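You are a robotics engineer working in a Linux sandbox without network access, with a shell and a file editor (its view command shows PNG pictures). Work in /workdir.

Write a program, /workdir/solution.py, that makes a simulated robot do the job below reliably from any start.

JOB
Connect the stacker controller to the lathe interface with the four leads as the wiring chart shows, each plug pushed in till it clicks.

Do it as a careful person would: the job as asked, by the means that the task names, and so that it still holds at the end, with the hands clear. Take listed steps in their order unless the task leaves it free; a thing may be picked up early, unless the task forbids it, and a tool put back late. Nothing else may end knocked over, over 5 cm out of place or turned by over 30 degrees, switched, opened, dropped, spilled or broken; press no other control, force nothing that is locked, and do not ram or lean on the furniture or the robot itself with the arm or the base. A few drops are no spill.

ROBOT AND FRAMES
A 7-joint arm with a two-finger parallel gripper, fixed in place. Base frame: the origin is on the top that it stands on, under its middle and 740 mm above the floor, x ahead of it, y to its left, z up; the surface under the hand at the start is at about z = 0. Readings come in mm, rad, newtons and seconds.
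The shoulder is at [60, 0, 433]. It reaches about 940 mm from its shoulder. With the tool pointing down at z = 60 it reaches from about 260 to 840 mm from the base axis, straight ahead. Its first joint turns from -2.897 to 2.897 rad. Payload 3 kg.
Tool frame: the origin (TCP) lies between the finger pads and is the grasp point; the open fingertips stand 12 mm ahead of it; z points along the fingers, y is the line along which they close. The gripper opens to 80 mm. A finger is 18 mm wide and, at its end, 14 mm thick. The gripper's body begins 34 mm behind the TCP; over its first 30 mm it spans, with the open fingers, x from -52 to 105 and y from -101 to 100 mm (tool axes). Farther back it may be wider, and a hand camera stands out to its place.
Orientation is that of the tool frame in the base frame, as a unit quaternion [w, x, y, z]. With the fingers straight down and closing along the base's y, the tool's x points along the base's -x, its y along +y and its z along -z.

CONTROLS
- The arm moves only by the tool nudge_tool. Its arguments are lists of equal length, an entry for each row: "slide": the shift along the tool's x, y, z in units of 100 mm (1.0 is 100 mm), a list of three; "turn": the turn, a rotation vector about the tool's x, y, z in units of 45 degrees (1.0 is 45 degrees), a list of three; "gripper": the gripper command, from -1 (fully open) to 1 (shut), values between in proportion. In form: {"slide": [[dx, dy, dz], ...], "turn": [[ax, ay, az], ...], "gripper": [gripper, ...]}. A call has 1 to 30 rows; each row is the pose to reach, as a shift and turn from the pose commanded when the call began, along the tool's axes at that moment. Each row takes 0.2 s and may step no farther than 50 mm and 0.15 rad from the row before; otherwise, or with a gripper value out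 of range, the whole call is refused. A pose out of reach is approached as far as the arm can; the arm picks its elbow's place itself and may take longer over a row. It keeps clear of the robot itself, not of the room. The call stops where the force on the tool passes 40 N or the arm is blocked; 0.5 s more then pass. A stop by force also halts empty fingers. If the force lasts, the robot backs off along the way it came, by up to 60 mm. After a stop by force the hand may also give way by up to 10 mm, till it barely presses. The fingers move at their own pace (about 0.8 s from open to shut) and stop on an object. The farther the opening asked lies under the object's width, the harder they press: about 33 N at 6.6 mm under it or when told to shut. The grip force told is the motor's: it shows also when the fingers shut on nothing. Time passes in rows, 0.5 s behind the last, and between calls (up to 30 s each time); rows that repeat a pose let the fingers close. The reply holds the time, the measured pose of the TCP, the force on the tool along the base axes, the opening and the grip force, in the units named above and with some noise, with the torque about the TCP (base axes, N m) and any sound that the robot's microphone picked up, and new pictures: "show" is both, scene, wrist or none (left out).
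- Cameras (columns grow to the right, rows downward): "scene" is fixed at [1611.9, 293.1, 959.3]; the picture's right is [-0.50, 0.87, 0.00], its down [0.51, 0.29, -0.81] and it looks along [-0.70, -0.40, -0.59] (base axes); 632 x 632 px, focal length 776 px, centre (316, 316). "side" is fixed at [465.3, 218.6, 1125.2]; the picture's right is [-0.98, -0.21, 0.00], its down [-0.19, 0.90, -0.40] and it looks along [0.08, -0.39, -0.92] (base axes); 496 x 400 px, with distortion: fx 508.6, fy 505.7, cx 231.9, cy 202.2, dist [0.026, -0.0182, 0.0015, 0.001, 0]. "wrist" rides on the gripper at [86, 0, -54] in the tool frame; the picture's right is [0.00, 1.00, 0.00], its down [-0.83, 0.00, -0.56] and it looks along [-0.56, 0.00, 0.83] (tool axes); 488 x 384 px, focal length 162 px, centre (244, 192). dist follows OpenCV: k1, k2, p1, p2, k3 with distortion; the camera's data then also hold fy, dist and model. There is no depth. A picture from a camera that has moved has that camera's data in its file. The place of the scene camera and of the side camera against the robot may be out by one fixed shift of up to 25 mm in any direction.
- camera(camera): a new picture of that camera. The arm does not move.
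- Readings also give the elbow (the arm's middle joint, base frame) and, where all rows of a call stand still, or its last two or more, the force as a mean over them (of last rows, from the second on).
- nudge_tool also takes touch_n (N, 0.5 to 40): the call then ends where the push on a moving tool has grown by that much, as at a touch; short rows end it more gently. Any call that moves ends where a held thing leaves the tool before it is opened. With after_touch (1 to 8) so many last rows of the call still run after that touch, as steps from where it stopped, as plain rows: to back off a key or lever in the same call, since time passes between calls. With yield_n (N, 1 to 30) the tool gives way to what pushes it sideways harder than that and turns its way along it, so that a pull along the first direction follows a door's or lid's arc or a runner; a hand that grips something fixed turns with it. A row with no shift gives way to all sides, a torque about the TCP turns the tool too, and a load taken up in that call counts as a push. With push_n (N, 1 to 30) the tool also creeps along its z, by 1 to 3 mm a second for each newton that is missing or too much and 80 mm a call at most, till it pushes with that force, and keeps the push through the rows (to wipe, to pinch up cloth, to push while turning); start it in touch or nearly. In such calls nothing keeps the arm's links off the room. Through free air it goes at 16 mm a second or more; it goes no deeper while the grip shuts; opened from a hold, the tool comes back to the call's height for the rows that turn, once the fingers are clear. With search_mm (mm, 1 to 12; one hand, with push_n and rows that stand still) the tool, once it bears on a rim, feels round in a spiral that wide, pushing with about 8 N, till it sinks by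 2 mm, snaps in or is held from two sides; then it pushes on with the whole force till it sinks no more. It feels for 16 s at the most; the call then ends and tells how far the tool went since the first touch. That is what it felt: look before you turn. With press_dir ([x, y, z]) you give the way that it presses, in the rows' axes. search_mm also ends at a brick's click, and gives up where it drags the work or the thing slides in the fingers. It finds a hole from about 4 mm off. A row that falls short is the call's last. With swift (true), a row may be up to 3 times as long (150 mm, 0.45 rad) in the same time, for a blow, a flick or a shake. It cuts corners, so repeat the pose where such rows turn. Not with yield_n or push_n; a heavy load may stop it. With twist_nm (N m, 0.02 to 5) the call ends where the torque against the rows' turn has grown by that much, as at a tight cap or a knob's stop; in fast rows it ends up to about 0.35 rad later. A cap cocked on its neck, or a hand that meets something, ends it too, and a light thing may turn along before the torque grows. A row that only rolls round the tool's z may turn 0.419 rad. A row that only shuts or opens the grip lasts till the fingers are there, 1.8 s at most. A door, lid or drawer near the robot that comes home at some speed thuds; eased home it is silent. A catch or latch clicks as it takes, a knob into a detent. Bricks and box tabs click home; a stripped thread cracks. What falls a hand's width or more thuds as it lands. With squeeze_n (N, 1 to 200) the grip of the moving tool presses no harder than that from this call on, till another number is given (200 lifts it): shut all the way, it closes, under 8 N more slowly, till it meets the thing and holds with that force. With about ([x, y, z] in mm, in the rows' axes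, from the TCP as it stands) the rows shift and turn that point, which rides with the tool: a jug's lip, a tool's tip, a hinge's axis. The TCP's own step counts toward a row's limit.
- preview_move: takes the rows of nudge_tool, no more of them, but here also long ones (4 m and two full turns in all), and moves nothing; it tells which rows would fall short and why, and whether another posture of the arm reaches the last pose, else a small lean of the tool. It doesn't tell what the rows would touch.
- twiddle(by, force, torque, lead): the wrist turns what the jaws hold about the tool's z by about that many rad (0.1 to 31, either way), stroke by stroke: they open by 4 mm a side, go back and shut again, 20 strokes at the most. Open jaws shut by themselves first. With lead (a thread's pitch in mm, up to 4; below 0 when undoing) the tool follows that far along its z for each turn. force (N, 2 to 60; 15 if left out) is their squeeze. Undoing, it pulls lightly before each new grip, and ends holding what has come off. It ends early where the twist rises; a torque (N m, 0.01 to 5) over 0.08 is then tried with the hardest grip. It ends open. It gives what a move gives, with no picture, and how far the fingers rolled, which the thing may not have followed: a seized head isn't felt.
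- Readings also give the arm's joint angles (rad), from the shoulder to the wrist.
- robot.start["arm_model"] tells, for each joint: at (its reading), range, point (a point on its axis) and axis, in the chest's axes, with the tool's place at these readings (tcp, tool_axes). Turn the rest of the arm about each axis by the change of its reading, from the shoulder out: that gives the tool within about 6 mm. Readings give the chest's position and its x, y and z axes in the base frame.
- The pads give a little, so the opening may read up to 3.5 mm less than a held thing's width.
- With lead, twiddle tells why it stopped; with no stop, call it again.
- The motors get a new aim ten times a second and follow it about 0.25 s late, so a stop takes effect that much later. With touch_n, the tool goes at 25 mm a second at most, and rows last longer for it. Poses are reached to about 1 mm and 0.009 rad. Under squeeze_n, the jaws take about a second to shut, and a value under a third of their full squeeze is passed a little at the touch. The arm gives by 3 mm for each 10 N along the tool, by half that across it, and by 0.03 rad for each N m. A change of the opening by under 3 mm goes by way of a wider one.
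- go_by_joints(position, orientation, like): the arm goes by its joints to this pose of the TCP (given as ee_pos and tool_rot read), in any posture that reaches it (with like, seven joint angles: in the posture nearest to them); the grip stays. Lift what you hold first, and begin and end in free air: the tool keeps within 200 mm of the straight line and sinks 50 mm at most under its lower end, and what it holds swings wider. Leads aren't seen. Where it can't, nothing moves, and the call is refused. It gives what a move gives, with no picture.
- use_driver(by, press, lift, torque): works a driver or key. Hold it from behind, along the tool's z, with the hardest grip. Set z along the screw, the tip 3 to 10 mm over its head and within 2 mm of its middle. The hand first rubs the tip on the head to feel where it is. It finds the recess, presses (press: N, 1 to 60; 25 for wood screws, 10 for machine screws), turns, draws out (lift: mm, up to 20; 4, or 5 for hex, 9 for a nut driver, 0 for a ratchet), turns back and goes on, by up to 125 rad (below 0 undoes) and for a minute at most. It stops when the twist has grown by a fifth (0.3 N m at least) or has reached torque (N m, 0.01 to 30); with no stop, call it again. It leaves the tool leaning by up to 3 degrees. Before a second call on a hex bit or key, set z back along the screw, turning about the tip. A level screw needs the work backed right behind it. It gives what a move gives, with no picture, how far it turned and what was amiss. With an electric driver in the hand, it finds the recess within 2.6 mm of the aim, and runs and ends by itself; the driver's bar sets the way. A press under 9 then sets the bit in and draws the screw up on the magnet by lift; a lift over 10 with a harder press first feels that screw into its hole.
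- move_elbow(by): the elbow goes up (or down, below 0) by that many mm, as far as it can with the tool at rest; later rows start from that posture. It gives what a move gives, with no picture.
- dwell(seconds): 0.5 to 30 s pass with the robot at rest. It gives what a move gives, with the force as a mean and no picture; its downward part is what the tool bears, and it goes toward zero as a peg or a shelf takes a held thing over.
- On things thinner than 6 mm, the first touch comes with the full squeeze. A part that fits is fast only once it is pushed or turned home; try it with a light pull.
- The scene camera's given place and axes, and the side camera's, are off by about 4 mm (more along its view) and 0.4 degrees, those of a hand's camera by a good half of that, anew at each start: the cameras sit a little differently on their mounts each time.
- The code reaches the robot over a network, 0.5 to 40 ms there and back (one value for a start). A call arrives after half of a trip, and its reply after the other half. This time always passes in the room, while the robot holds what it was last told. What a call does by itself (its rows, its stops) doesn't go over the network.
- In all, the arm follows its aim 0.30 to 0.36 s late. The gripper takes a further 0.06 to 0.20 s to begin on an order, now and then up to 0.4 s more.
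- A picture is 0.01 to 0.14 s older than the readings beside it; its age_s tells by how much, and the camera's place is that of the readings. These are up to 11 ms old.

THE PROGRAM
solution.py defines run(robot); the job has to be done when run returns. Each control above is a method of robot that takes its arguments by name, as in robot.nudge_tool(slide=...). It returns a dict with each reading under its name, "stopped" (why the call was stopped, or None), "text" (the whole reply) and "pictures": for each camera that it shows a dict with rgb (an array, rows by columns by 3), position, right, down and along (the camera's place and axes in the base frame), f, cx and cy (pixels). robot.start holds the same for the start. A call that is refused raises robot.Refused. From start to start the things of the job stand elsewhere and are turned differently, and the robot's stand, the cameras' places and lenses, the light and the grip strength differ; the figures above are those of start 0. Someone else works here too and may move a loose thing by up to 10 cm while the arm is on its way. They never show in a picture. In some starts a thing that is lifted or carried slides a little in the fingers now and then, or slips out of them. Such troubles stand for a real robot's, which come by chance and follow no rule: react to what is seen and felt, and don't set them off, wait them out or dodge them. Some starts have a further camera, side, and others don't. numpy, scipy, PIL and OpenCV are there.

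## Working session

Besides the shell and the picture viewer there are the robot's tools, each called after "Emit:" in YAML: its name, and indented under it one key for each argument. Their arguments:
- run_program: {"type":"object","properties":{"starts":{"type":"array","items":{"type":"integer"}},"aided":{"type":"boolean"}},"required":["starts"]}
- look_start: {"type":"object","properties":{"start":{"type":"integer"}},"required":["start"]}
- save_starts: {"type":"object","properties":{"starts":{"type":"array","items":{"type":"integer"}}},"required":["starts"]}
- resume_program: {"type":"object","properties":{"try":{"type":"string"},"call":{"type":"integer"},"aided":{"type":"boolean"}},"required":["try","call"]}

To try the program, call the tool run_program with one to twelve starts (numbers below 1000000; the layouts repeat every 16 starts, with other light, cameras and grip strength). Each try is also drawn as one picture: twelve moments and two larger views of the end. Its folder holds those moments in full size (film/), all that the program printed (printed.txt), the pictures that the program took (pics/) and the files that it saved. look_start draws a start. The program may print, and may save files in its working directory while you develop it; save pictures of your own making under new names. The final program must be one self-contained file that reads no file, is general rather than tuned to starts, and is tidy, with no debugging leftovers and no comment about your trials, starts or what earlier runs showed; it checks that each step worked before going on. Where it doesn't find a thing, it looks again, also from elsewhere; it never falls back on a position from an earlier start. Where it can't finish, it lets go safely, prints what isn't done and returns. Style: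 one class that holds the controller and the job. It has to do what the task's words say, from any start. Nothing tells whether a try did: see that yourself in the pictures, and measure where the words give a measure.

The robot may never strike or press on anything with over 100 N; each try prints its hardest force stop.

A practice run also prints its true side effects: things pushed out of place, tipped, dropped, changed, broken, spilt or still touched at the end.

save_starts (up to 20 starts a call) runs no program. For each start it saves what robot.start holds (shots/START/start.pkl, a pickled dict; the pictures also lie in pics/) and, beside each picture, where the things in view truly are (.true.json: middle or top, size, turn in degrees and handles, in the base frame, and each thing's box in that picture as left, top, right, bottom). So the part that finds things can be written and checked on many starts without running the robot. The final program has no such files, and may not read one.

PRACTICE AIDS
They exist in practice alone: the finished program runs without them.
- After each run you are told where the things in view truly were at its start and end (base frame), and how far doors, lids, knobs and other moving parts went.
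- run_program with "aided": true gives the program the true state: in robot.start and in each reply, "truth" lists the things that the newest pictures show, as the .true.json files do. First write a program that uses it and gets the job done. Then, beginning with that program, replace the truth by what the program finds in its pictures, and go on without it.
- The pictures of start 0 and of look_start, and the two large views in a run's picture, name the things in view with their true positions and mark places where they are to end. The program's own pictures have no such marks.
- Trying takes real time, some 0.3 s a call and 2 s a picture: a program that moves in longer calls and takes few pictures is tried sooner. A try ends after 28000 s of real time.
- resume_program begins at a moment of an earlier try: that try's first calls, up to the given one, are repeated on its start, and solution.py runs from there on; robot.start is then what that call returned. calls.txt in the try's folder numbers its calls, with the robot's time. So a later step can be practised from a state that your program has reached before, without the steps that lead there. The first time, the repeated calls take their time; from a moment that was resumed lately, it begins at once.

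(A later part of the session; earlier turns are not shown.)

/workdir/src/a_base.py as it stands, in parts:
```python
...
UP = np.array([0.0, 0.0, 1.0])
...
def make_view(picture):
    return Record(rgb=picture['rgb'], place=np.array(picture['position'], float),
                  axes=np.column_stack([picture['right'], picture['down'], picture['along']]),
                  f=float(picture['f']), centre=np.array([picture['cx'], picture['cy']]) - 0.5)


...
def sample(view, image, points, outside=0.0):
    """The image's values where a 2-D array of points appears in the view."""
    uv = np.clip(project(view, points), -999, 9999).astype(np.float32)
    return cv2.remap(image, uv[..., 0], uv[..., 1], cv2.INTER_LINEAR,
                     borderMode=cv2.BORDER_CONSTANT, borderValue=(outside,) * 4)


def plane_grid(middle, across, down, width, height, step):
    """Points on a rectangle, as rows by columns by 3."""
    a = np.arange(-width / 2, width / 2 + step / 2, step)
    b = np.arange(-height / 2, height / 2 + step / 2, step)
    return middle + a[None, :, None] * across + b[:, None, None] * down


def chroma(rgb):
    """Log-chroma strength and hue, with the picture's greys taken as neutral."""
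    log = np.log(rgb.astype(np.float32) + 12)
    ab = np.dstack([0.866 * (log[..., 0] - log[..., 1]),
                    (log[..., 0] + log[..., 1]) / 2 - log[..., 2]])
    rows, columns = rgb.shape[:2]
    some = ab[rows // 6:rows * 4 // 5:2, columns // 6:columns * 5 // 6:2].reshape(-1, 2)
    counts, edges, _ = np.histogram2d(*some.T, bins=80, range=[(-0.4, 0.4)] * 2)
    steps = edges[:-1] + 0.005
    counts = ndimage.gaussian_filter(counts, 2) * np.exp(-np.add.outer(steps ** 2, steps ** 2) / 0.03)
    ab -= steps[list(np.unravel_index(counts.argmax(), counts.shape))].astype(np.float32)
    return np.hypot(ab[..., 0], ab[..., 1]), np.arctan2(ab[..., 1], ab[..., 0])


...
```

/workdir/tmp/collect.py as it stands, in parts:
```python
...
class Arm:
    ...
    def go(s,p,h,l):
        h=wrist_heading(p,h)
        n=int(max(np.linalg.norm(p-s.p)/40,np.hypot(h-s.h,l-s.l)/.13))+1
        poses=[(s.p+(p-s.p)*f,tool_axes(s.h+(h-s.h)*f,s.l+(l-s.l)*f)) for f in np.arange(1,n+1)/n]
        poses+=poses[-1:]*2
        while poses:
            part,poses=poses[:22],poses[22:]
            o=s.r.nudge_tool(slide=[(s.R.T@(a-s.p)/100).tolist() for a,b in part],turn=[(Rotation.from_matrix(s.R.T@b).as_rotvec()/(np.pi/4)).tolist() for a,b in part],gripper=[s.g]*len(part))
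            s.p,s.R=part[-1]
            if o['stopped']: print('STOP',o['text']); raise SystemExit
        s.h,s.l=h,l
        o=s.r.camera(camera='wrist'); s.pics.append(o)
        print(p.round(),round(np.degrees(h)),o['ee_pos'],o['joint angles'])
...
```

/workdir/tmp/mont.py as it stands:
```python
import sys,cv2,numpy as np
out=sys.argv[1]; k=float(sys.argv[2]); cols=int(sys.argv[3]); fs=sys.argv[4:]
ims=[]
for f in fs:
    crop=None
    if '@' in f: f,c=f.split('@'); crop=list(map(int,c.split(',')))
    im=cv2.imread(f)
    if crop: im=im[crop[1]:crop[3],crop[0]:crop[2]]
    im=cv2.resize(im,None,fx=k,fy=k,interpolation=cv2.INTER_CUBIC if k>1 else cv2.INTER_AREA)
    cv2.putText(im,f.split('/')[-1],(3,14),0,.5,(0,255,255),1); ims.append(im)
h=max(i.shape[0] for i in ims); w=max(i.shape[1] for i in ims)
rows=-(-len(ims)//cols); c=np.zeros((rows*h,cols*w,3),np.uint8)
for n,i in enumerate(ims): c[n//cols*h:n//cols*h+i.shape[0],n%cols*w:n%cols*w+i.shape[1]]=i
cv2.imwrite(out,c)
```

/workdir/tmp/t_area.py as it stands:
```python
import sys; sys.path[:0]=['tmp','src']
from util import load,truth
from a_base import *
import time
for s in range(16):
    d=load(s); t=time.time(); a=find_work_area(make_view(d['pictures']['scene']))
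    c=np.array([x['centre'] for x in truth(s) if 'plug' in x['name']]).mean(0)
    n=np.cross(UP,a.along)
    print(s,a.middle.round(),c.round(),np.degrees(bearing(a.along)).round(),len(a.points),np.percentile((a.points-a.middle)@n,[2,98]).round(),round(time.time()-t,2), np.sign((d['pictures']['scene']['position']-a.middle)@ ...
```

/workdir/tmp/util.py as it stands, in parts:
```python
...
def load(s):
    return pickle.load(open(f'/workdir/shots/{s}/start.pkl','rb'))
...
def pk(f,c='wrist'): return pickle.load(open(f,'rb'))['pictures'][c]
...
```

Emit:
run_program:
  starts: [0,1,7,8,10,13]

```text
start 0: the program crashed; ended at 4 s after 2 calls; force stops 0; side effects: none; picture: runs/006_start0/film.png
truly, at the start (base frame, mm): yellow lead middle [552.0, -181.0, 3.0]; yellow plug middle [830.0, -125.0, 7.0], turned -86.0 degrees; yellow plug middle [271.0, -225.0, 7.0], turned -80.0 degrees; blue lead middle [540.0, -150.0, 5.0]; blue plug middle [818.0, -208.0, 7.0], turned -95.0 degrees; blue plug middle [260.0, -97.0, 7.0], turned -96.0 degrees; red lead middle [399.0, -288.0, 3.0]; red plug middle [682.0, -309.0, 7.0], turned -93.0 degrees; red plug middle [115.0, -266.0, 7.0], turned -93.0 degrees; green lead middle [432.0, -138.0, 3.0]; green plug middle [712.0, -127.0, 7.0], turned -95.0 degrees; green plug middle [151.0, -136.0, 7.0], turned -101.0 degrees
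truly, at the end (base frame, mm): yellow lead middle [552.0, -181.0, 3.0]; yellow plug middle [830.0, -125.0, 7.0], turned -86.0 degrees; yellow plug middle [271.0, -225.0, 7.0], turned -80.0 degrees; blue lead middle [540.0, -150.0, 5.0]; blue plug middle [818.0, -208.0, 7.0], turned -95.0 degrees; blue plug middle [260.0, -97.0, 7.0], turned -96.0 degrees; red lead middle [399.0, -288.0, 3.0]; red plug middle [682.0, -309.0, 7.0], turned -93.0 degrees; red plug middle [115.0, -266.0, 7.0], turned -93.0 degrees; green lead middle [432.0, -138.0, 3.0]; green plug middle [712.0, -127.0, 7.0], turned -95.0 degrees; green plug middle [151.0, -136.0, 7.0], turned -101.0 degrees
Traceback (most recent call last):
  File "solution.py", line 161, in run
    a.go(w.middle+n*60+UP*300,hb,r(34))
    ~~~~^^^^^^^^^^^^^^^^^^^^^^^^^^^^^^^
  File "solution.py", line 155, in go
    print(p.round(),round(np.degrees(h)),o['ee_pos'],o['joint angles'])
                                         ~^^^^^^^^^^
KeyError: 'ee_pos'

start 1: the program crashed; ended at 7 s after 3 calls; force stops 0; side effects: none; picture: runs/006_start1/film.png
truly, at the start (base frame, mm): yellow lead middle [337.0, 304.0, 3.0]; yellow plug middle [364.0, 586.0, 7.0], turned -4.0 degrees; yellow plug middle [311.0, 23.0, 7.0], turned 0.0 degrees; blue lead middle [197.0, 308.0, 4.0]; blue plug middle [164.0, 556.0, 7.0], turned 153.0 degrees; blue plug middle [266.0, 53.0, 7.0], turned -10.0 degrees; red lead middle [300.0, 409.0, 4.0]; red plug middle [268.0, 690.0, 7.0], turned 8.0 degrees; red plug middle [339.0, 128.0, 7.0], turned -2.0 degrees; green lead middle [202.0, 327.0, 3.0]; green plug middle [202.0, 611.0, 7.0], turned 0.0 degrees; green plug middle [192.0, 44.0, 7.0], turned -1.0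 degrees
truly, at the end (base frame, mm): yellow lead middle [337.0, 304.0, 3.0]; yellow plug middle [364.0, 586.0, 7.0], turned -4.0 degrees; yellow plug middle [311.0, 23.0, 7.0], turned 0.0 degrees; blue lead middle [197.0, 308.0, 4.0]; blue plug middle [164.0, 556.0, 7.0], turned 153.0 degrees; blue plug middle [266.0, 53.0, 7.0], turned -10.0 degrees; red lead middle [300.0, 409.0, 4.0]; red plug middle [268.0, 690.0, 7.0], turned 8.0 degrees; red plug middle [339.0, 128.0, 7.0], turned -2.0 degrees; green lead middle [202.0, 327.0, 3.0]; green plug middle [202.0, 611.0, 7.0], turned 0.0 degrees; green plug middle [192.0, 44.0, 7.0], turned -1.0 degrees
Traceback (most recent call last):
  File "solution.py", line 161, in run
    a.go(w.middle+n*60+UP*300,hb,r(34))
    ~~~~^^^^^^^^^^^^^^^^^^^^^^^^^^^^^^^
  File "solution.py", line 155, in go
    print(p.round(),round(np.degrees(h)),o['ee_pos'],o['joint angles'])
                                         ~^^^^^^^^^^
KeyError: 'ee_pos'

start 7: the program crashed; ended at 4 s after 2 calls; force stops 0; side effects: none; picture: runs/006_start7/film.png
truly, at the start (base frame, mm): yellow lead middle [444.0, -225.0, 3.0]; yellow plug middle [729.0, -221.0, 7.0], turned -88.0 degrees; yellow plug middle [160.0, -228.0, 7.0], turned -88.0 degrees; blue lead middle [525.0, 11.0, 3.0]; blue plug middle [805.0, -37.0, 7.0], turned -99.0 degrees; blue plug middle [244.0, 59.0, 7.0], turned -99.0 degrees; red lead middle [508.0, -106.0, 3.0]; red plug middle [792.0, -120.0, 7.0], turned -92.0 degrees; red plug middle [224.0, -91.0, 7.0], turned -92.0 degrees; green lead middle [336.0, -144.0, 3.0]; green plug middle [621.0, -133.0, 7.0], turned -86.0 degrees; green plug middle [52.0, -156.0, 7.0], turned -87.0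 degrees
truly, at the end (base frame, mm): yellow lead middle [444.0, -225.0, 3.0]; yellow plug middle [729.0, -221.0, 7.0], turned -88.0 degrees; yellow plug middle [160.0, -228.0, 7.0], turned -88.0 degrees; blue lead middle [525.0, 11.0, 3.0]; blue plug middle [805.0, -37.0, 7.0], turned -99.0 degrees; blue plug middle [244.0, 59.0, 7.0], turned -99.0 degrees; red lead middle [508.0, -106.0, 3.0]; red plug middle [792.0, -120.0, 7.0], turned -92.0 degrees; red plug middle [224.0, -91.0, 7.0], turned -92.0 degrees; green lead middle [336.0, -144.0, 3.0]; green plug middle [621.0, -133.0, 7.0], turned -86.0 degrees; green plug middle [52.0, -156.0, 7.0], turned -87.0 degrees
Traceback (most recent call last):
  File "solution.py", line 161, in run
    a.go(w.middle+n*60+UP*300,hb,r(34))
    ~~~~^^^^^^^^^^^^^^^^^^^^^^^^^^^^^^^
  File "solution.py", line 155, in go
    print(p.round(),round(np.degrees(h)),o['ee_pos'],o['joint angles'])
                                         ~^^^^^^^^^^
KeyError: 'ee_pos'

start 8: the program crashed; ended at 0 s after 0 calls; force stops 0; side effects: none; picture: runs/006_start8/film.png
truly, at the start (base frame, mm): yellow lead middle [472.0, -287.0, 3.0]; yellow plug middle [756.0, -301.0, 7.0], turned -93.0 degrees; yellow plug middle [189.0, -290.0, 7.0], turned -89.0 degrees; blue lead middle [472.0, -58.0, 3.0]; blue plug middle [752.0, -113.0, 7.0], turned -100.0 degrees; blue plug middle [193.0, -4.0, 7.0], turned -100.0 degrees; red lead middle [327.0, -278.0, 5.0]; red plug middle [552.0, -131.0, 7.0], turned -42.0 degrees; red plug middle [52.0, -314.0, 7.0], turned -88.0 degrees; green lead middle [318.0, -225.0, 3.0]; green plug middle [602.0, -241.0, 7.0], turned -92.0 degrees; green plug middle [34.0, -211.0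, 7.0], turned -92.0 degrees
truly, at the end (base frame, mm): yellow lead middle [472.0, -287.0, 3.0]; yellow plug middle [756.0, -301.0, 7.0], turned -93.0 degrees; yellow plug middle [189.0, -290.0, 7.0], turned -89.0 degrees; blue lead middle [472.0, -58.0, 3.0]; blue plug middle [752.0, -113.0, 7.0], turned -100.0 degrees; blue plug middle [193.0, -4.0, 7.0], turned -100.0 degrees; red lead middle [327.0, -278.0, 5.0]; red plug middle [552.0, -131.0, 7.0], turned -42.0 degrees; red plug middle [52.0, -314.0, 7.0], turned -88.0 degrees; green lead middle [318.0, -225.0, 3.0]; green plug middle [602.0, -241.0, 7.0], turned -92.0 degrees; green plug middle [34.0, -211.0, 7.0], turned -92.0 degrees
Traceback (most recent call last):
  File "solution.py", line 159, in run
    n=np.cross(UP,w.along); edge=np.percentile((w.points-w.middle)@n,2)
                  ^^^^^^^
AttributeError: 'NoneType' object has no attribute 'along'

start 10: the program crashed; ended at 3 s after 2 calls; force stops 0; side effects: none; picture: runs/006_start10/film.png
truly, at the start (base frame, mm): yellow lead middle [362.0, -455.0, 3.0]; yellow plug middle [554.0, -665.0, 7.0], turned -137.0 degrees; yellow plug middle [170.0, -244.0, 7.0], turned -136.0 degrees; blue lead middle [473.0, -378.0, 5.0]; blue plug middle [644.0, -597.0, 7.0], turned 58.0 degrees; blue plug middle [313.0, -149.0, 7.0], turned -130.0 degrees; red lead middle [255.0, -435.0, 3.0]; red plug middle [450.0, -642.0, 7.0], turned -136.0 degrees; red plug middle [61.0, -227.0, 7.0], turned -136.0 degrees; green lead middle [425.0, -331.0, 3.0]; green plug middle [655.0, -499.0, 7.0], turned -122.0 degrees; green plug middle [197.0, -161.0, 7.0], turned -125.0 degrees
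truly, at the end (base frame, mm): yellow lead middle [362.0, -455.0, 3.0]; yellow plug middle [554.0, -665.0, 7.0], turned -137.0 degrees; yellow plug middle [170.0, -244.0, 7.0], turned -136.0 degrees; blue lead middle [473.0, -378.0, 5.0]; blue plug middle [644.0, -597.0, 7.0], turned 58.0 degrees; blue plug middle [313.0, -149.0, 7.0], turned -130.0 degrees; red lead middle [255.0, -435.0, 3.0]; red plug middle [450.0, -642.0, 7.0], turned -136.0 degrees; red plug middle [61.0, -227.0, 7.0], turned -136.0 degrees; green lead middle [425.0, -331.0, 3.0]; green plug middle [655.0, -499.0, 7.0], turned -122.0 degrees; green plug middle [197.0, -161.0, 7.0], turned -125.0 degrees
Traceback (most recent call last):
  File "solution.py", line 161, in run
    a.go(w.middle+n*60+UP*300,hb,r(34))
    ~~~~^^^^^^^^^^^^^^^^^^^^^^^^^^^^^^^
  File "solution.py", line 155, in go
    print(p.round(),round(np.degrees(h)),o['ee_pos'],o['joint angles'])
                                         ~^^^^^^^^^^
KeyError: 'ee_pos'

start 13: the program crashed; ended at 4 s after 2 calls; force stops 0; side effects: none; picture: runs/006_start13/film.png
truly, at the start (base frame, mm): yellow lead middle [367.0, -250.0, 3.0]; yellow plug middle [648.0, -206.0, 7.0], turned -80.0 degrees; yellow plug middle [85.0, -293.0, 7.0], turned -80.0 degrees; blue lead middle [552.0, -188.0, 3.0]; blue plug middle [832.0, -149.0, 7.0], turned -84.0 degrees; blue plug middle [274.0, -236.0, 7.0], turned -84.0 degrees; red lead middle [534.0, -283.0, 3.0]; red plug middle [815.0, -244.0, 7.0], turned -81.0 degrees; red plug middle [252.0, -322.0, 7.0], turned -81.0 degrees; green lead middle [520.0, -184.0, 4.0]; green plug middle [804.0, -200.0, 7.0], turned -91.0 degrees; green plug middle [238.0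, -173.0, 7.0], turned -89.0 degrees
truly, at the end (base frame, mm): yellow lead middle [367.0, -250.0, 3.0]; yellow plug middle [648.0, -206.0, 7.0], turned -80.0 degrees; yellow plug middle [85.0, -293.0, 7.0], turned -80.0 degrees; blue lead middle [552.0, -188.0, 3.0]; blue plug middle [832.0, -149.0, 7.0], turned -84.0 degrees; blue plug middle [274.0, -236.0, 7.0], turned -84.0 degrees; red lead middle [534.0, -283.0, 3.0]; red plug middle [815.0, -244.0, 7.0], turned -81.0 degrees; red plug middle [252.0, -322.0, 7.0], turned -81.0 degrees; green lead middle [520.0, -184.0, 4.0]; green plug middle [804.0, -200.0, 7.0], turned -91.0 degrees; green plug middle [238.0, -173.0, 7.0], turned -89.0 degrees
Traceback (most recent call last):
  File "solution.py", line 161, in run
    a.go(w.middle+n*60+UP*300,hb,r(34))
    ~~~~^^^^^^^^^^^^^^^^^^^^^^^^^^^^^^^
  File "solution.py", line 155, in go
    print(p.round(),round(np.degrees(h)),o['ee_pos'],o['joint angles'])
                                         ~^^^^^^^^^^
KeyError: 'ee_pos'
```

```bash
cd /workdir; ls runs
```

```text
002_start0
003_start0
004_start0
005_start0
006_start0
006_start1
006_start10
006_start13
006_start7
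006_start8
```

```bash
cd /workdir; python3 - <<'E'
s=open('src/a_base.py').read()
i=s.index("    rows, columns = rgb.shape[:2]"); j=s.index("    return np.hypot(ab")
s=s[:i]+'''    for channel in np.moveaxis(ab, 2, 0):
        usual = cv2.medianBlur(np.clip(channel * 100 + 128.5, 0, 255).astype(np.uint8), 75)
        channel -= (usual.astype(np.float32) - 128) / 100
'''+s[j:]
s=s.replace("with the picture's greys taken as neutral","with each pixel's surroundings taken as neutral")
open('src/a_base.py','w').write(s)
E
python3 tmp/t_area.py | tail -9
sed -i "s/o=s.r.camera(camera='wrist'); s.pics.append(o)/c=s.r.camera(camera='wrist'); o['pictures']=c['pictures']; s.pics.append(o); print(c['text'][:200]) if len(s.pics)==1 else 0/" tmp/collect.py
cat src/a_base.py tmp/collect.py > solution.py
```

```text
7 [ 458. -120.    0.] [ 453. -116.    7.] -2.0 2775 [-123.  162.] 0.22 1.0
8 [ 399. -203.    0.] [ 391. -201.    7.] -0.0 2633 [-107.  201.] 0.24 1.0
9 [ 450. -198.    0.] [ 459. -186.    7.] -0.0 1852 [-93. 105.] 0.26 1.0
10 [ 390. -409.    0.] [ 380. -398.    7.] -48.0 3125 [-116.  133.] 0.24 1.0
11 [567. -55.   0.] [565. -43.   7.] 2.0 2827 [-92. 120.] 0.19 1.0
12 [ 494. -182.    0.] [ 477. -190.    7.] 5.0 2567 [-69.  70.] 0.2 1.0
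13 [ 553. -222.    0.] [ 494. -228.    7.] 5.0 1742 [-80.  74.] 0.28 1.0
14 [476. 213.   0.] [476. 196.   7.] 50.0 2468 [-95. 123.] 0.35 1.0
15 [532. 213.   0.] [483. 216.   7.] 40.0 2536 [-54. 113.] 0.22 1.0
```

Emit:
run_program:
  starts: [0,1,7,8,10,13]

```text
start 0: the program ran to its end; ended at 28 s after 19 calls; force stops 0; side effects: none; picture: runs/007_start0/film.png
truly, at the start (base frame, mm): yellow lead middle [552.0, -181.0, 3.0]; yellow plug middle [830.0, -125.0, 7.0], turned -86.0 degrees; yellow plug middle [271.0, -225.0, 7.0], turned -80.0 degrees; blue lead middle [540.0, -150.0, 5.0]; blue plug middle [818.0, -208.0, 7.0], turned -95.0 degrees; blue plug middle [260.0, -97.0, 7.0], turned -96.0 degrees; red lead middle [399.0, -288.0, 3.0]; red plug middle [682.0, -309.0, 7.0], turned -93.0 degrees; red plug middle [115.0, -266.0, 7.0], turned -93.0 degrees; green lead middle [432.0, -138.0, 3.0]; green plug middle [712.0, -127.0, 7.0], turned -95.0 degrees; green plug middle [151.0, -136.0, 7.0], turned -101.0 degrees
truly, at the end (base frame, mm): yellow lead middle [552.0, -181.0, 3.0]; yellow plug middle [830.0, -125.0, 7.0], turned -86.0 degrees; yellow plug middle [271.0, -225.0, 7.0], turned -80.0 degrees; blue lead middle [540.0, -150.0, 5.0]; blue plug middle [818.0, -208.0, 7.0], turned -95.0 degrees; blue plug middle [260.0, -97.0, 7.0], turned -96.0 degrees; red lead middle [399.0, -288.0, 3.0]; red plug middle [682.0, -309.0, 7.0], turned -93.0 degrees; red plug middle [115.0, -266.0, 7.0], turned -93.0 degrees; green lead middle [432.0, -138.0, 3.0]; green plug middle [712.0, -127.0, 7.0], turned -95.0 degrees; green plug middle [151.0, -136.0, 7.0], turned -101.0 degrees; wiring chart middle [921.0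, -515.0, 133.0], turned 174.0 degrees
taken
[ 482. -120.  300.] 269 [482.4, -120.0, 300.4] [-0.546, -0.098, 0.421, 2.587, -0.845, 0.77, -1.023]
[ 581. -204.  140.] 269 [581.2, -203.4, 140.6] [-0.525, 0.607, 0.3, 2.108, -1.428, 0.88, -0.637]
[ 381. -202.  140.] 269 [381.3, -202.0, 140.1] [-0.627, 0.298, 0.22, 2.663, -1.766, 0.74, -0.295]
[ 381. -202.  140.] 219 [381.1, -201.8, 139.9] [-0.712, 0.332, 0.257, 2.539, -0.894, 0.74, -0.333]
[ 531. -204.  140.] 319 [531.2, -204.0, 140.1] [-0.747, 0.508, 0.239, 2.255, -2.197, 0.229, -0.84]
[ 662. -122.  200.] 269 [662.9, -122.4, 199.4] [-0.401, 0.592, 0.347, 1.922, -1.065, 0.934, -0.881]
[ 352. -138.  200.] 269 [352.1, -137.6, 199.1] [-0.538, -0.059, 0.213, 2.892, -1.401, 0.555, -0.565]
[ 480. -253.  140.] 89 [480.9, -252.6, 140.0] [-0.497, 0.426, -0.035, 2.402, 0.049, 0.312, 1.011]
[ 560. -254.  140.] 89 [561.0, -254.4, 140.5] [-0.426, 0.55, -0.04, 2.152, 0.051, 0.442, 1.08]
real 13.407813310623169

start 1: the program ran to its end; ended at 32 s after 20 calls; force stops 0; side effects: none; picture: runs/007_start1/film.png
truly, at the start (base frame, mm): yellow lead middle [337.0, 304.0, 3.0]; yellow plug middle [364.0, 586.0, 7.0], turned -4.0 degrees; yellow plug middle [311.0, 23.0, 7.0], turned 0.0 degrees; blue lead middle [197.0, 308.0, 4.0]; blue plug middle [164.0, 556.0, 7.0], turned 153.0 degrees; blue plug middle [266.0, 53.0, 7.0], turned -10.0 degrees; red lead middle [300.0, 409.0, 4.0]; red plug middle [268.0, 690.0, 7.0], turned 8.0 degrees; red plug middle [339.0, 128.0, 7.0], turned -2.0 degrees; green lead middle [202.0, 327.0, 3.0]; green plug middle [202.0, 611.0, 7.0], turned 0.0 degrees; green plug middle [192.0, 44.0, 7.0], turned -1.0 degrees
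truly, at the end (base frame, mm): yellow lead middle [337.0, 304.0, 3.0]; yellow plug middle [364.0, 586.0, 7.0], turned -4.0 degrees; yellow plug middle [311.0, 23.0, 7.0], turned 0.0 degrees; blue lead middle [197.0, 308.0, 4.0]; blue plug middle [164.0, 556.0, 7.0], turned 153.0 degrees; blue plug middle [266.0, 53.0, 7.0], turned -10.0 degrees; red lead middle [300.0, 409.0, 4.0]; red plug middle [268.0, 690.0, 7.0], turned 8.0 degrees; red plug middle [339.0, 128.0, 7.0], turned -2.0 degrees; green lead middle [202.0, 327.0, 3.0]; green plug middle [202.0, 611.0, 7.0], turned 0.0 degrees; green plug middle [192.0, 44.0, 7.0], turned -1.0 degrees
taken
[197. 345. 300.] 364 [196.4, 344.4, 299.8] [1.339, -0.323, 0.0, 2.84, -0.988, 0.691, -1.068]
[275. 451. 140.] 364 [274.4, 451.4, 138.5] [1.246, 0.469, -0.003, 2.328, -1.564, 0.66, -0.527]
[289. 251. 140.] 364 [288.6, 251.1, 140.7] [1.138, 0.225, -0.152, 2.791, -2.119, 0.63, -0.136]
[289. 251. 140.] 314 [289.1, 252.0, 139.5] [1.042, 0.243, -0.098, 2.704, -1.072, 0.564, -0.377]
[278. 401. 140.] 414 [277.0, 400.8, 139.9] [0.925, 0.421, 0.089, 2.349, -2.745, 0.166, -0.356]
[184. 524. 200.] 364 [182.9, 524.0, 200.5] [1.44, 0.379, 0.002, 2.244, -1.051, 0.686, -0.881]
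[226. 217. 200.] 364 [226.0, 226.7, 201.0] [1.002, -0.183, -0.009, 3.033, -1.761, 0.473, -0.536]
[332. 355. 140.] 184 [330.2, 363.7, 139.3] [1.096, 0.372, -0.129, 2.52, 0.188, 0.258, 0.719]
[326. 434. 140.] 184 [325.0, 443.3, 139.1] [1.18, 0.476, -0.126, 2.311, 0.166, 0.365, 0.838]
real 13.299711227416992

start 7: the program ran to its end; ended at 28 s after 19 calls; force stops 0; side effects: none; picture: runs/007_start7/film.png
truly, at the start (base frame, mm): yellow lead middle [444.0, -225.0, 3.0]; yellow plug middle [729.0, -221.0, 7.0], turned -88.0 degrees; yellow plug middle [160.0, -228.0, 7.0], turned -88.0 degrees; blue lead middle [525.0, 11.0, 3.0]; blue plug middle [805.0, -37.0, 7.0], turned -99.0 degrees; blue plug middle [244.0, 59.0, 7.0], turned -99.0 degrees; red lead middle [508.0, -106.0, 3.0]; red plug middle [792.0, -120.0, 7.0], turned -92.0 degrees; red plug middle [224.0, -91.0, 7.0], turned -92.0 degrees; green lead middle [336.0, -144.0, 3.0]; green plug middle [621.0, -133.0, 7.0], turned -86.0 degrees; green plug middle [52.0, -156.0, 7.0], turned -87.0 degrees
truly, at the end (base frame, mm): yellow lead middle [444.0, -225.0, 3.0]; yellow plug middle [729.0, -221.0, 7.0], turned -88.0 degrees; yellow plug middle [160.0, -228.0, 7.0], turned -88.0 degrees; blue lead middle [525.0, 11.0, 3.0]; blue plug middle [805.0, -37.0, 7.0], turned -99.0 degrees; blue plug middle [244.0, 59.0, 7.0], turned -99.0 degrees; red lead middle [508.0, -106.0, 3.0]; red plug middle [792.0, -120.0, 7.0], turned -92.0 degrees; red plug middle [224.0, -91.0, 7.0], turned -92.0 degrees; green lead middle [336.0, -144.0, 3.0]; green plug middle [621.0, -133.0, 7.0], turned -86.0 degrees; green plug middle [52.0, -156.0, 7.0], turned -87.0 degrees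; wiring chart middle [896.0, -423.0, 133.0], turned -170.0 degrees
taken
[461. -60. 300.] 268 [460.9, -58.9, 301.6] [-0.55, -0.182, 0.593, 2.644, -0.698, 0.826, -0.972]
[ 557. -157.  140.] 268 [555.9, -155.9, 140.1] [-0.536, 0.569, 0.394, 2.203, -1.405, 0.946, -0.541]
[ 357. -149.  140.] 268 [358.7, -149.1, 140.7] [-0.625, 0.257, 0.354, 2.759, -1.66, 0.796, -0.22]
[ 357. -149.  140.] 218 [357.8, -148.7, 140.1] [-0.77, 0.284, 0.401, 2.648, -0.883, 0.745, -0.209]
[ 507. -155.  140.] 318 [506.6, -154.3, 139.7] [-0.747, 0.443, 0.326, 2.391, -2.182, 0.325, -0.752]
[641. -68. 200.] 268 [641.5, -66.2, 199.3] [-0.407, 0.571, 0.457, 1.984, -1.061, 1.012, -0.773]
[330. -75. 200.] 268 [331.1, -74.9, 200.2] [-0.527, -0.154, 0.452, 2.986, -1.136, 0.586, -0.555]
[ 455. -203.  140.] 88 [454.0, -203.0, 139.8] [-0.459, 0.353, -0.012, 2.557, 0.028, 0.232, 1.117]
[ 535. -206.  140.] 88 [534.2, -206.4, 139.1] [-0.421, 0.473, 0.009, 2.311, -0.005, 0.358, 1.21]
real 13.315664291381836

start 8: the program ran to its end; ended at 28 s after 19 calls; force stops 0; side effects: none; picture: runs/007_start8/film.png
truly, at the start (base frame, mm): yellow lead middle [472.0, -287.0, 3.0]; yellow plug middle [756.0, -301.0, 7.0], turned -93.0 degrees; yellow plug middle [189.0, -290.0, 7.0], turned -89.0 degrees; blue lead middle [472.0, -58.0, 3.0]; blue plug middle [752.0, -113.0, 7.0], turned -100.0 degrees; blue plug middle [193.0, -4.0, 7.0], turned -100.0 degrees; red lead middle [327.0, -278.0, 5.0]; red plug middle [552.0, -131.0, 7.0], turned -42.0 degrees; red plug middle [52.0, -314.0, 7.0], turned -88.0 degrees; green lead middle [318.0, -225.0, 3.0]; green plug middle [602.0, -241.0, 7.0], turned -92.0 degrees; green plug middle [34.0, -211.0, 7.0], turned -92.0 degrees
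truly, at the end (base frame, mm): yellow lead middle [472.0, -287.0, 3.0]; yellow plug middle [756.0, -301.0, 7.0], turned -93.0 degrees; yellow plug middle [189.0, -290.0, 7.0], turned -89.0 degrees; blue lead middle [472.0, -58.0, 3.0]; blue plug middle [752.0, -113.0, 7.0], turned -100.0 degrees; blue plug middle [193.0, -4.0, 7.0], turned -100.0 degrees; red lead middle [327.0, -278.0, 5.0]; red plug middle [552.0, -131.0, 7.0], turned -42.0 degrees; red plug middle [52.0, -314.0, 7.0], turned -88.0 degrees; green lead middle [318.0, -225.0, 3.0]; green plug middle [602.0, -241.0, 7.0], turned -92.0 degrees; green plug middle [34.0, -211.0, 7.0], turned -92.0 degrees
taken
[ 399. -143.  300.] 270 [399.0, -143.3, 300.1] [-0.611, -0.351, 0.382, 2.854, -0.82, 0.63, -1.136]
[ 499. -220.  140.] 270 [497.9, -220.1, 140.4] [-0.682, 0.483, 0.347, 2.347, -1.597, 0.82, -0.515]
[ 299. -220.  140.] 270 [298.2, -221.1, 140.7] [-0.824, 0.209, 0.229, 2.831, -2.04, 0.717, -0.173]
[ 299. -220.  140.] 220 [299.2, -220.2, 139.9] [-0.873, 0.232, 0.234, 2.723, -1.096, 0.642, -0.298]
[ 449. -220.  140.] 320 [448.3, -219.9, 140.1] [-0.908, 0.412, 0.293, 2.417, -2.552, 0.239, -0.583]
[ 579. -143.  200.] 270 [578.2, -143.8, 200.9] [-0.534, 0.414, 0.386, 2.222, -1.166, 0.82, -0.798]
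[ 269. -163.  200.] 270 [287.4, -161.9, 200.6] [-0.909, -0.195, 0.382, 3.032, -1.634, 0.433, -0.525]
[ 399. -270.  140.] 90 [417.6, -268.8, 140.3] [-0.695, 0.356, 0.038, 2.545, -0.07, 0.241, 0.981]
[ 479. -270.  140.] 90 [496.9, -269.1, 140.3] [-0.63, 0.464, 0.066, 2.325, -0.094, 0.356, 1.089]
real 12.558176040649414

start 10: the program ran to its end; ended at 28 s after 19 calls; force stops 0; side effects: none; picture: runs/007_start10/film.png
truly, at the start (base frame, mm): yellow lead middle [362.0, -455.0, 3.0]; yellow plug middle [554.0, -665.0, 7.0], turned -137.0 degrees; yellow plug middle [170.0, -244.0, 7.0], turned -136.0 degrees; blue lead middle [473.0, -378.0, 5.0]; blue plug middle [644.0, -597.0, 7.0], turned 58.0 degrees; blue plug middle [313.0, -149.0, 7.0], turned -130.0 degrees; red lead middle [255.0, -435.0, 3.0]; red plug middle [450.0, -642.0, 7.0], turned -136.0 degrees; red plug middle [61.0, -227.0, 7.0], turned -136.0 degrees; green lead middle [425.0, -331.0, 3.0]; green plug middle [655.0, -499.0, 7.0], turned -122.0 degrees; green plug middle [197.0, -161.0, 7.0], turned -125.0 degrees
truly, at the end (base frame, mm): yellow lead middle [362.0, -455.0, 3.0]; yellow plug middle [554.0, -665.0, 7.0], turned -137.0 degrees; yellow plug middle [170.0, -244.0, 7.0], turned -136.0 degrees; blue lead middle [473.0, -378.0, 5.0]; blue plug middle [644.0, -597.0, 7.0], turned 58.0 degrees; blue plug middle [313.0, -149.0, 7.0], turned -130.0 degrees; red lead middle [255.0, -435.0, 3.0]; red plug middle [450.0, -642.0, 7.0], turned -136.0 degrees; red plug middle [61.0, -227.0, 7.0], turned -136.0 degrees; green lead middle [425.0, -331.0, 3.0]; green plug middle [655.0, -499.0, 7.0], turned -122.0 degrees; green plug middle [197.0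, -161.0, 7.0], turned -125.0 degrees; wiring chart middle [450.0, -947.0, 133.0], turned 139.0 degrees
taken
[ 435. -369.  300.] 222 [433.9, -370.1, 300.2] [-1.044, 0.223, 0.44, 2.178, -0.785, 1.073, -0.843]
[ 437. -501.  140.] 222 [438.5, -502.8, 139.7] [-0.974, 0.787, 0.236, 1.752, -1.122, 1.052, -0.723]
[ 303. -353.  140.] 222 [305.5, -353.3, 139.7] [-1.005, 0.419, 0.227, 2.433, -1.274, 0.874, -0.389]
[ 303. -353.  140.] 172 [303.6, -353.9, 139.1] [-1.157, 0.461, 0.279, 2.299, -0.611, 0.909, -0.236]
[ 404. -464.  140.] 272 [404.5, -464.0, 140.7] [-1.164, 0.586, 0.188, 2.121, -1.665, 0.347, -1.052]
[ 555. -503.  200.] 222 [554.4, -502.3, 200.3] [-0.871, 0.871, 0.283, 1.405, -0.883, 1.187, -0.935]
[ 333. -286.  200.] 222 [332.5, -285.3, 199.6] [-0.981, 0.152, 0.328, 2.594, -0.969, 0.798, -0.557]
[ 333. -461.  140.] 42 [333.3, -460.6, 139.0] [-0.941, 0.506, -0.082, 2.244, 0.099, 0.393, 1.304]
[ 387. -520.  140.] 42 [386.9, -519.2, 140.2] [-0.918, 0.654, -0.089, 1.948, 0.101, 0.543, 1.332]
real 13.259806156158447

start 13: the program ran to its end; ended at 28 s after 19 calls; force stops 0; side effects: none; picture: runs/007_start13/film.png
truly, at the start (base frame, mm): yellow lead middle [367.0, -250.0, 3.0]; yellow plug middle [648.0, -206.0, 7.0], turned -80.0 degrees; yellow plug middle [85.0, -293.0, 7.0], turned -80.0 degrees; blue lead middle [552.0, -188.0, 3.0]; blue plug middle [832.0, -149.0, 7.0], turned -84.0 degrees; blue plug middle [274.0, -236.0, 7.0], turned -84.0 degrees; red lead middle [534.0, -283.0, 3.0]; red plug middle [815.0, -244.0, 7.0], turned -81.0 degrees; red plug middle [252.0, -322.0, 7.0], turned -81.0 degrees; green lead middle [520.0, -184.0, 4.0]; green plug middle [804.0, -200.0, 7.0], turned -91.0 degrees; green plug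 middle [238.0, -173.0, 7.0], turned -89.0 degrees
truly, at the end (base frame, mm): yellow lead middle [367.0, -250.0, 3.0]; yellow plug middle [648.0, -206.0, 7.0], turned -80.0 degrees; yellow plug middle [85.0, -293.0, 7.0], turned -80.0 degrees; blue lead middle [552.0, -188.0, 3.0]; blue plug middle [832.0, -149.0, 7.0], turned -84.0 degrees; blue plug middle [274.0, -236.0, 7.0], turned -84.0 degrees; red lead middle [534.0, -283.0, 3.0]; red plug middle [815.0, -244.0, 7.0], turned -81.0 degrees; red plug middle [252.0, -322.0, 7.0], turned -81.0 degrees; green lead middle [520.0, -184.0, 4.0]; green plug middle [804.0, -200.0, 7.0], turned -91.0 degrees; green plug middle [238.0, -173.0, 7.0], turned -89.0 degrees; wiring chart middle [964.0, -502.0, 133.0], turned -177.0 degrees
taken
[ 548. -162.  300.] 275 [547.6, -160.9, 299.6] [0.463, 0.094, -0.675, 2.403, -0.883, 0.677, -1.157]
[ 652. -203.  140.] 275 [651.7, -203.3, 137.5] [0.333, 0.812, -0.6, 1.963, -0.764, 0.436, -1.045]
[ 453. -221.  140.] 275 [453.3, -221.8, 138.7] [0.757, 0.871, -1.119, 2.508, -1.21, -0.045, -0.548]
[ 453. -221.  140.] 225 [452.1, -220.0, 139.8] [0.222, 0.503, -0.578, 2.389, -0.37, 0.588, -0.785]
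[ 602. -208.  140.] 325 [602.0, -206.7, 139.7] [0.332, 0.881, -0.876, 2.157, -1.096, -0.471, -1.524]
[ 727. -146.  200.] 275 [727.2, -145.7, 200.4] [0.147, 0.714, -0.309, 1.744, -0.62, 0.693, -1.262]
[ 420. -194.  200.] 275 [422.0, -192.0, 200.3] [0.257, 0.136, -0.684, 2.67, -1.442, 0.429, -0.71]
[ 557. -262.  140.] 95 [557.0, -261.3, 140.2] [0.098, 0.649, -0.539, 2.117, 0.648, 0.541, 0.555]
[ 636. -255.  140.] 95 [636.8, -253.5, 140.3] [0.093, 0.785, -0.524, 1.85, 0.607, 0.668, 0.686]
real 13.329559326171875
```

```bash
cd /workdir; tail -n 1 runs/007*/printed.txt | grep real
```

```text
real 13.407813310623169
real 13.299711227416992
real 13.259806156158447
real 13.329559326171875
real 13.315664291381836
real 12.558176040649414
```

```bash
cd /workdir; python3 -c "
import pickle
P=pickle.load(open('runs/007_start8/pics.pkl','rb'))
print(P[6]['text'][-330:])
"; python3 tmp/mont.py tmp/m.png 1 3 $(ls runs/007_start7/pics/*wrist.png | tail -9)
```

```text
3, -0.525]
elbow: [92.8, 6.9, 758.4]
out of reach, approached as far as the arm can: row 8 (row 8: joint 4 at its end (1 is at the shoulder); short by 19.0 mm and 0.0 rad)
joints allow a turn about the tool's z of: [2.443, -0.698]
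chest position: [-0.1, -0.1, 433.2]
chest axes: [[1.0, 0.0, 0.0], [0.0, 1.0, 0.0], [0.0, 0.0, 1.0]]
```

View /workdir/tmp/m.png

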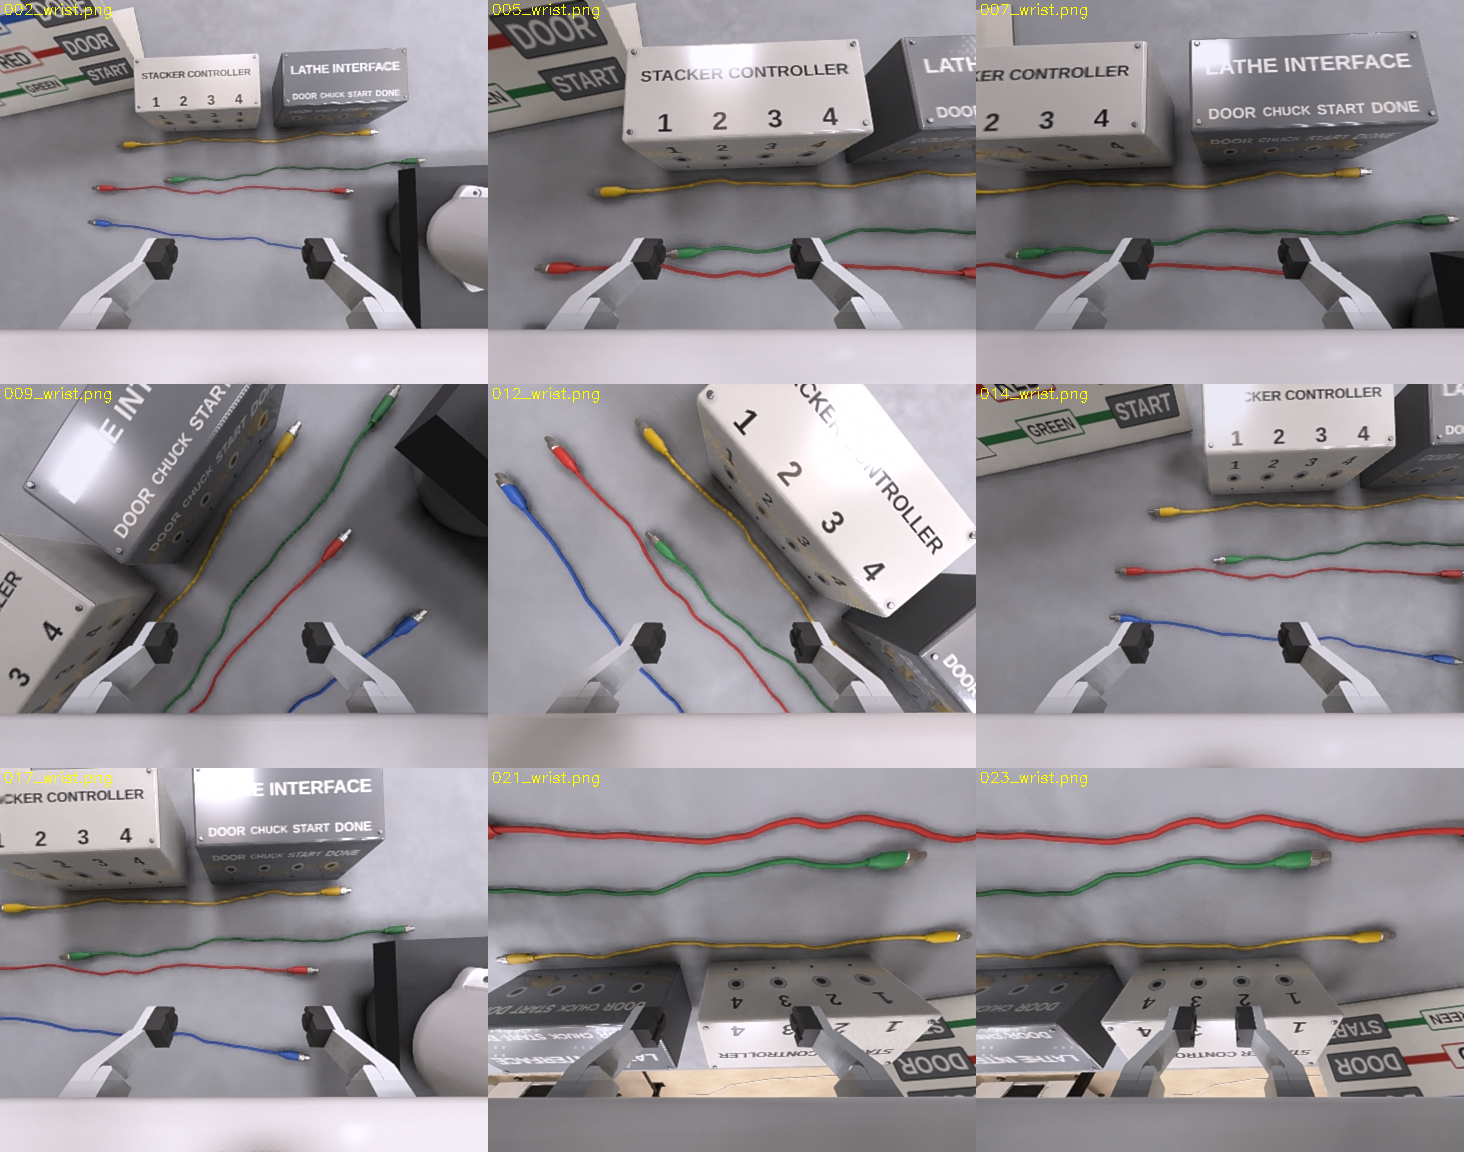

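```bash
cd /workdir; python3 - <<'E'
import sys; sys.path[:0]=['tmp','src']
from util import *
from a_base import *
r='runs/002_start0/'
out=[]
for f,x in (('a3',580),('a4',310)):
    v=make_view(pk(r+f+'.pkl'))
    g=plane_grid(np.array([x,-350,48.]),np.array([-1,0,0.]),-UP,280,110,.2)
    out.append(sample(v,v.rgb,g))
P=pickle.load(open('runs/007_start0/pics.pkl','rb'))
v=make_view(P[1]['pictures']['wrist'])
out.append(sample(v,v.rgb,plane_grid(np.array([580,-390,90.]),np.array([-1,0,0.]),np.array([0,1,0.]),280,110,.2)))
m=np.vstack(out).copy()
for i in range(0,1400,50):
    for k in range(3): cv2.line(m,(i,551*k+272),(i,551*k+278),(255,0,255),1)
for k in range(3):
    for j in range(25,550,50): cv2.line(m,(695,551*k+j),(705,551*k+j),(255,0,255),1)
cv2.imwrite('tmp/m.png',cv2.resize(m,None,fx=.8,fy=.8,interpolation=cv2.INTER_AREA)[:,:,::-1])
E
```

```text
(no output)
```

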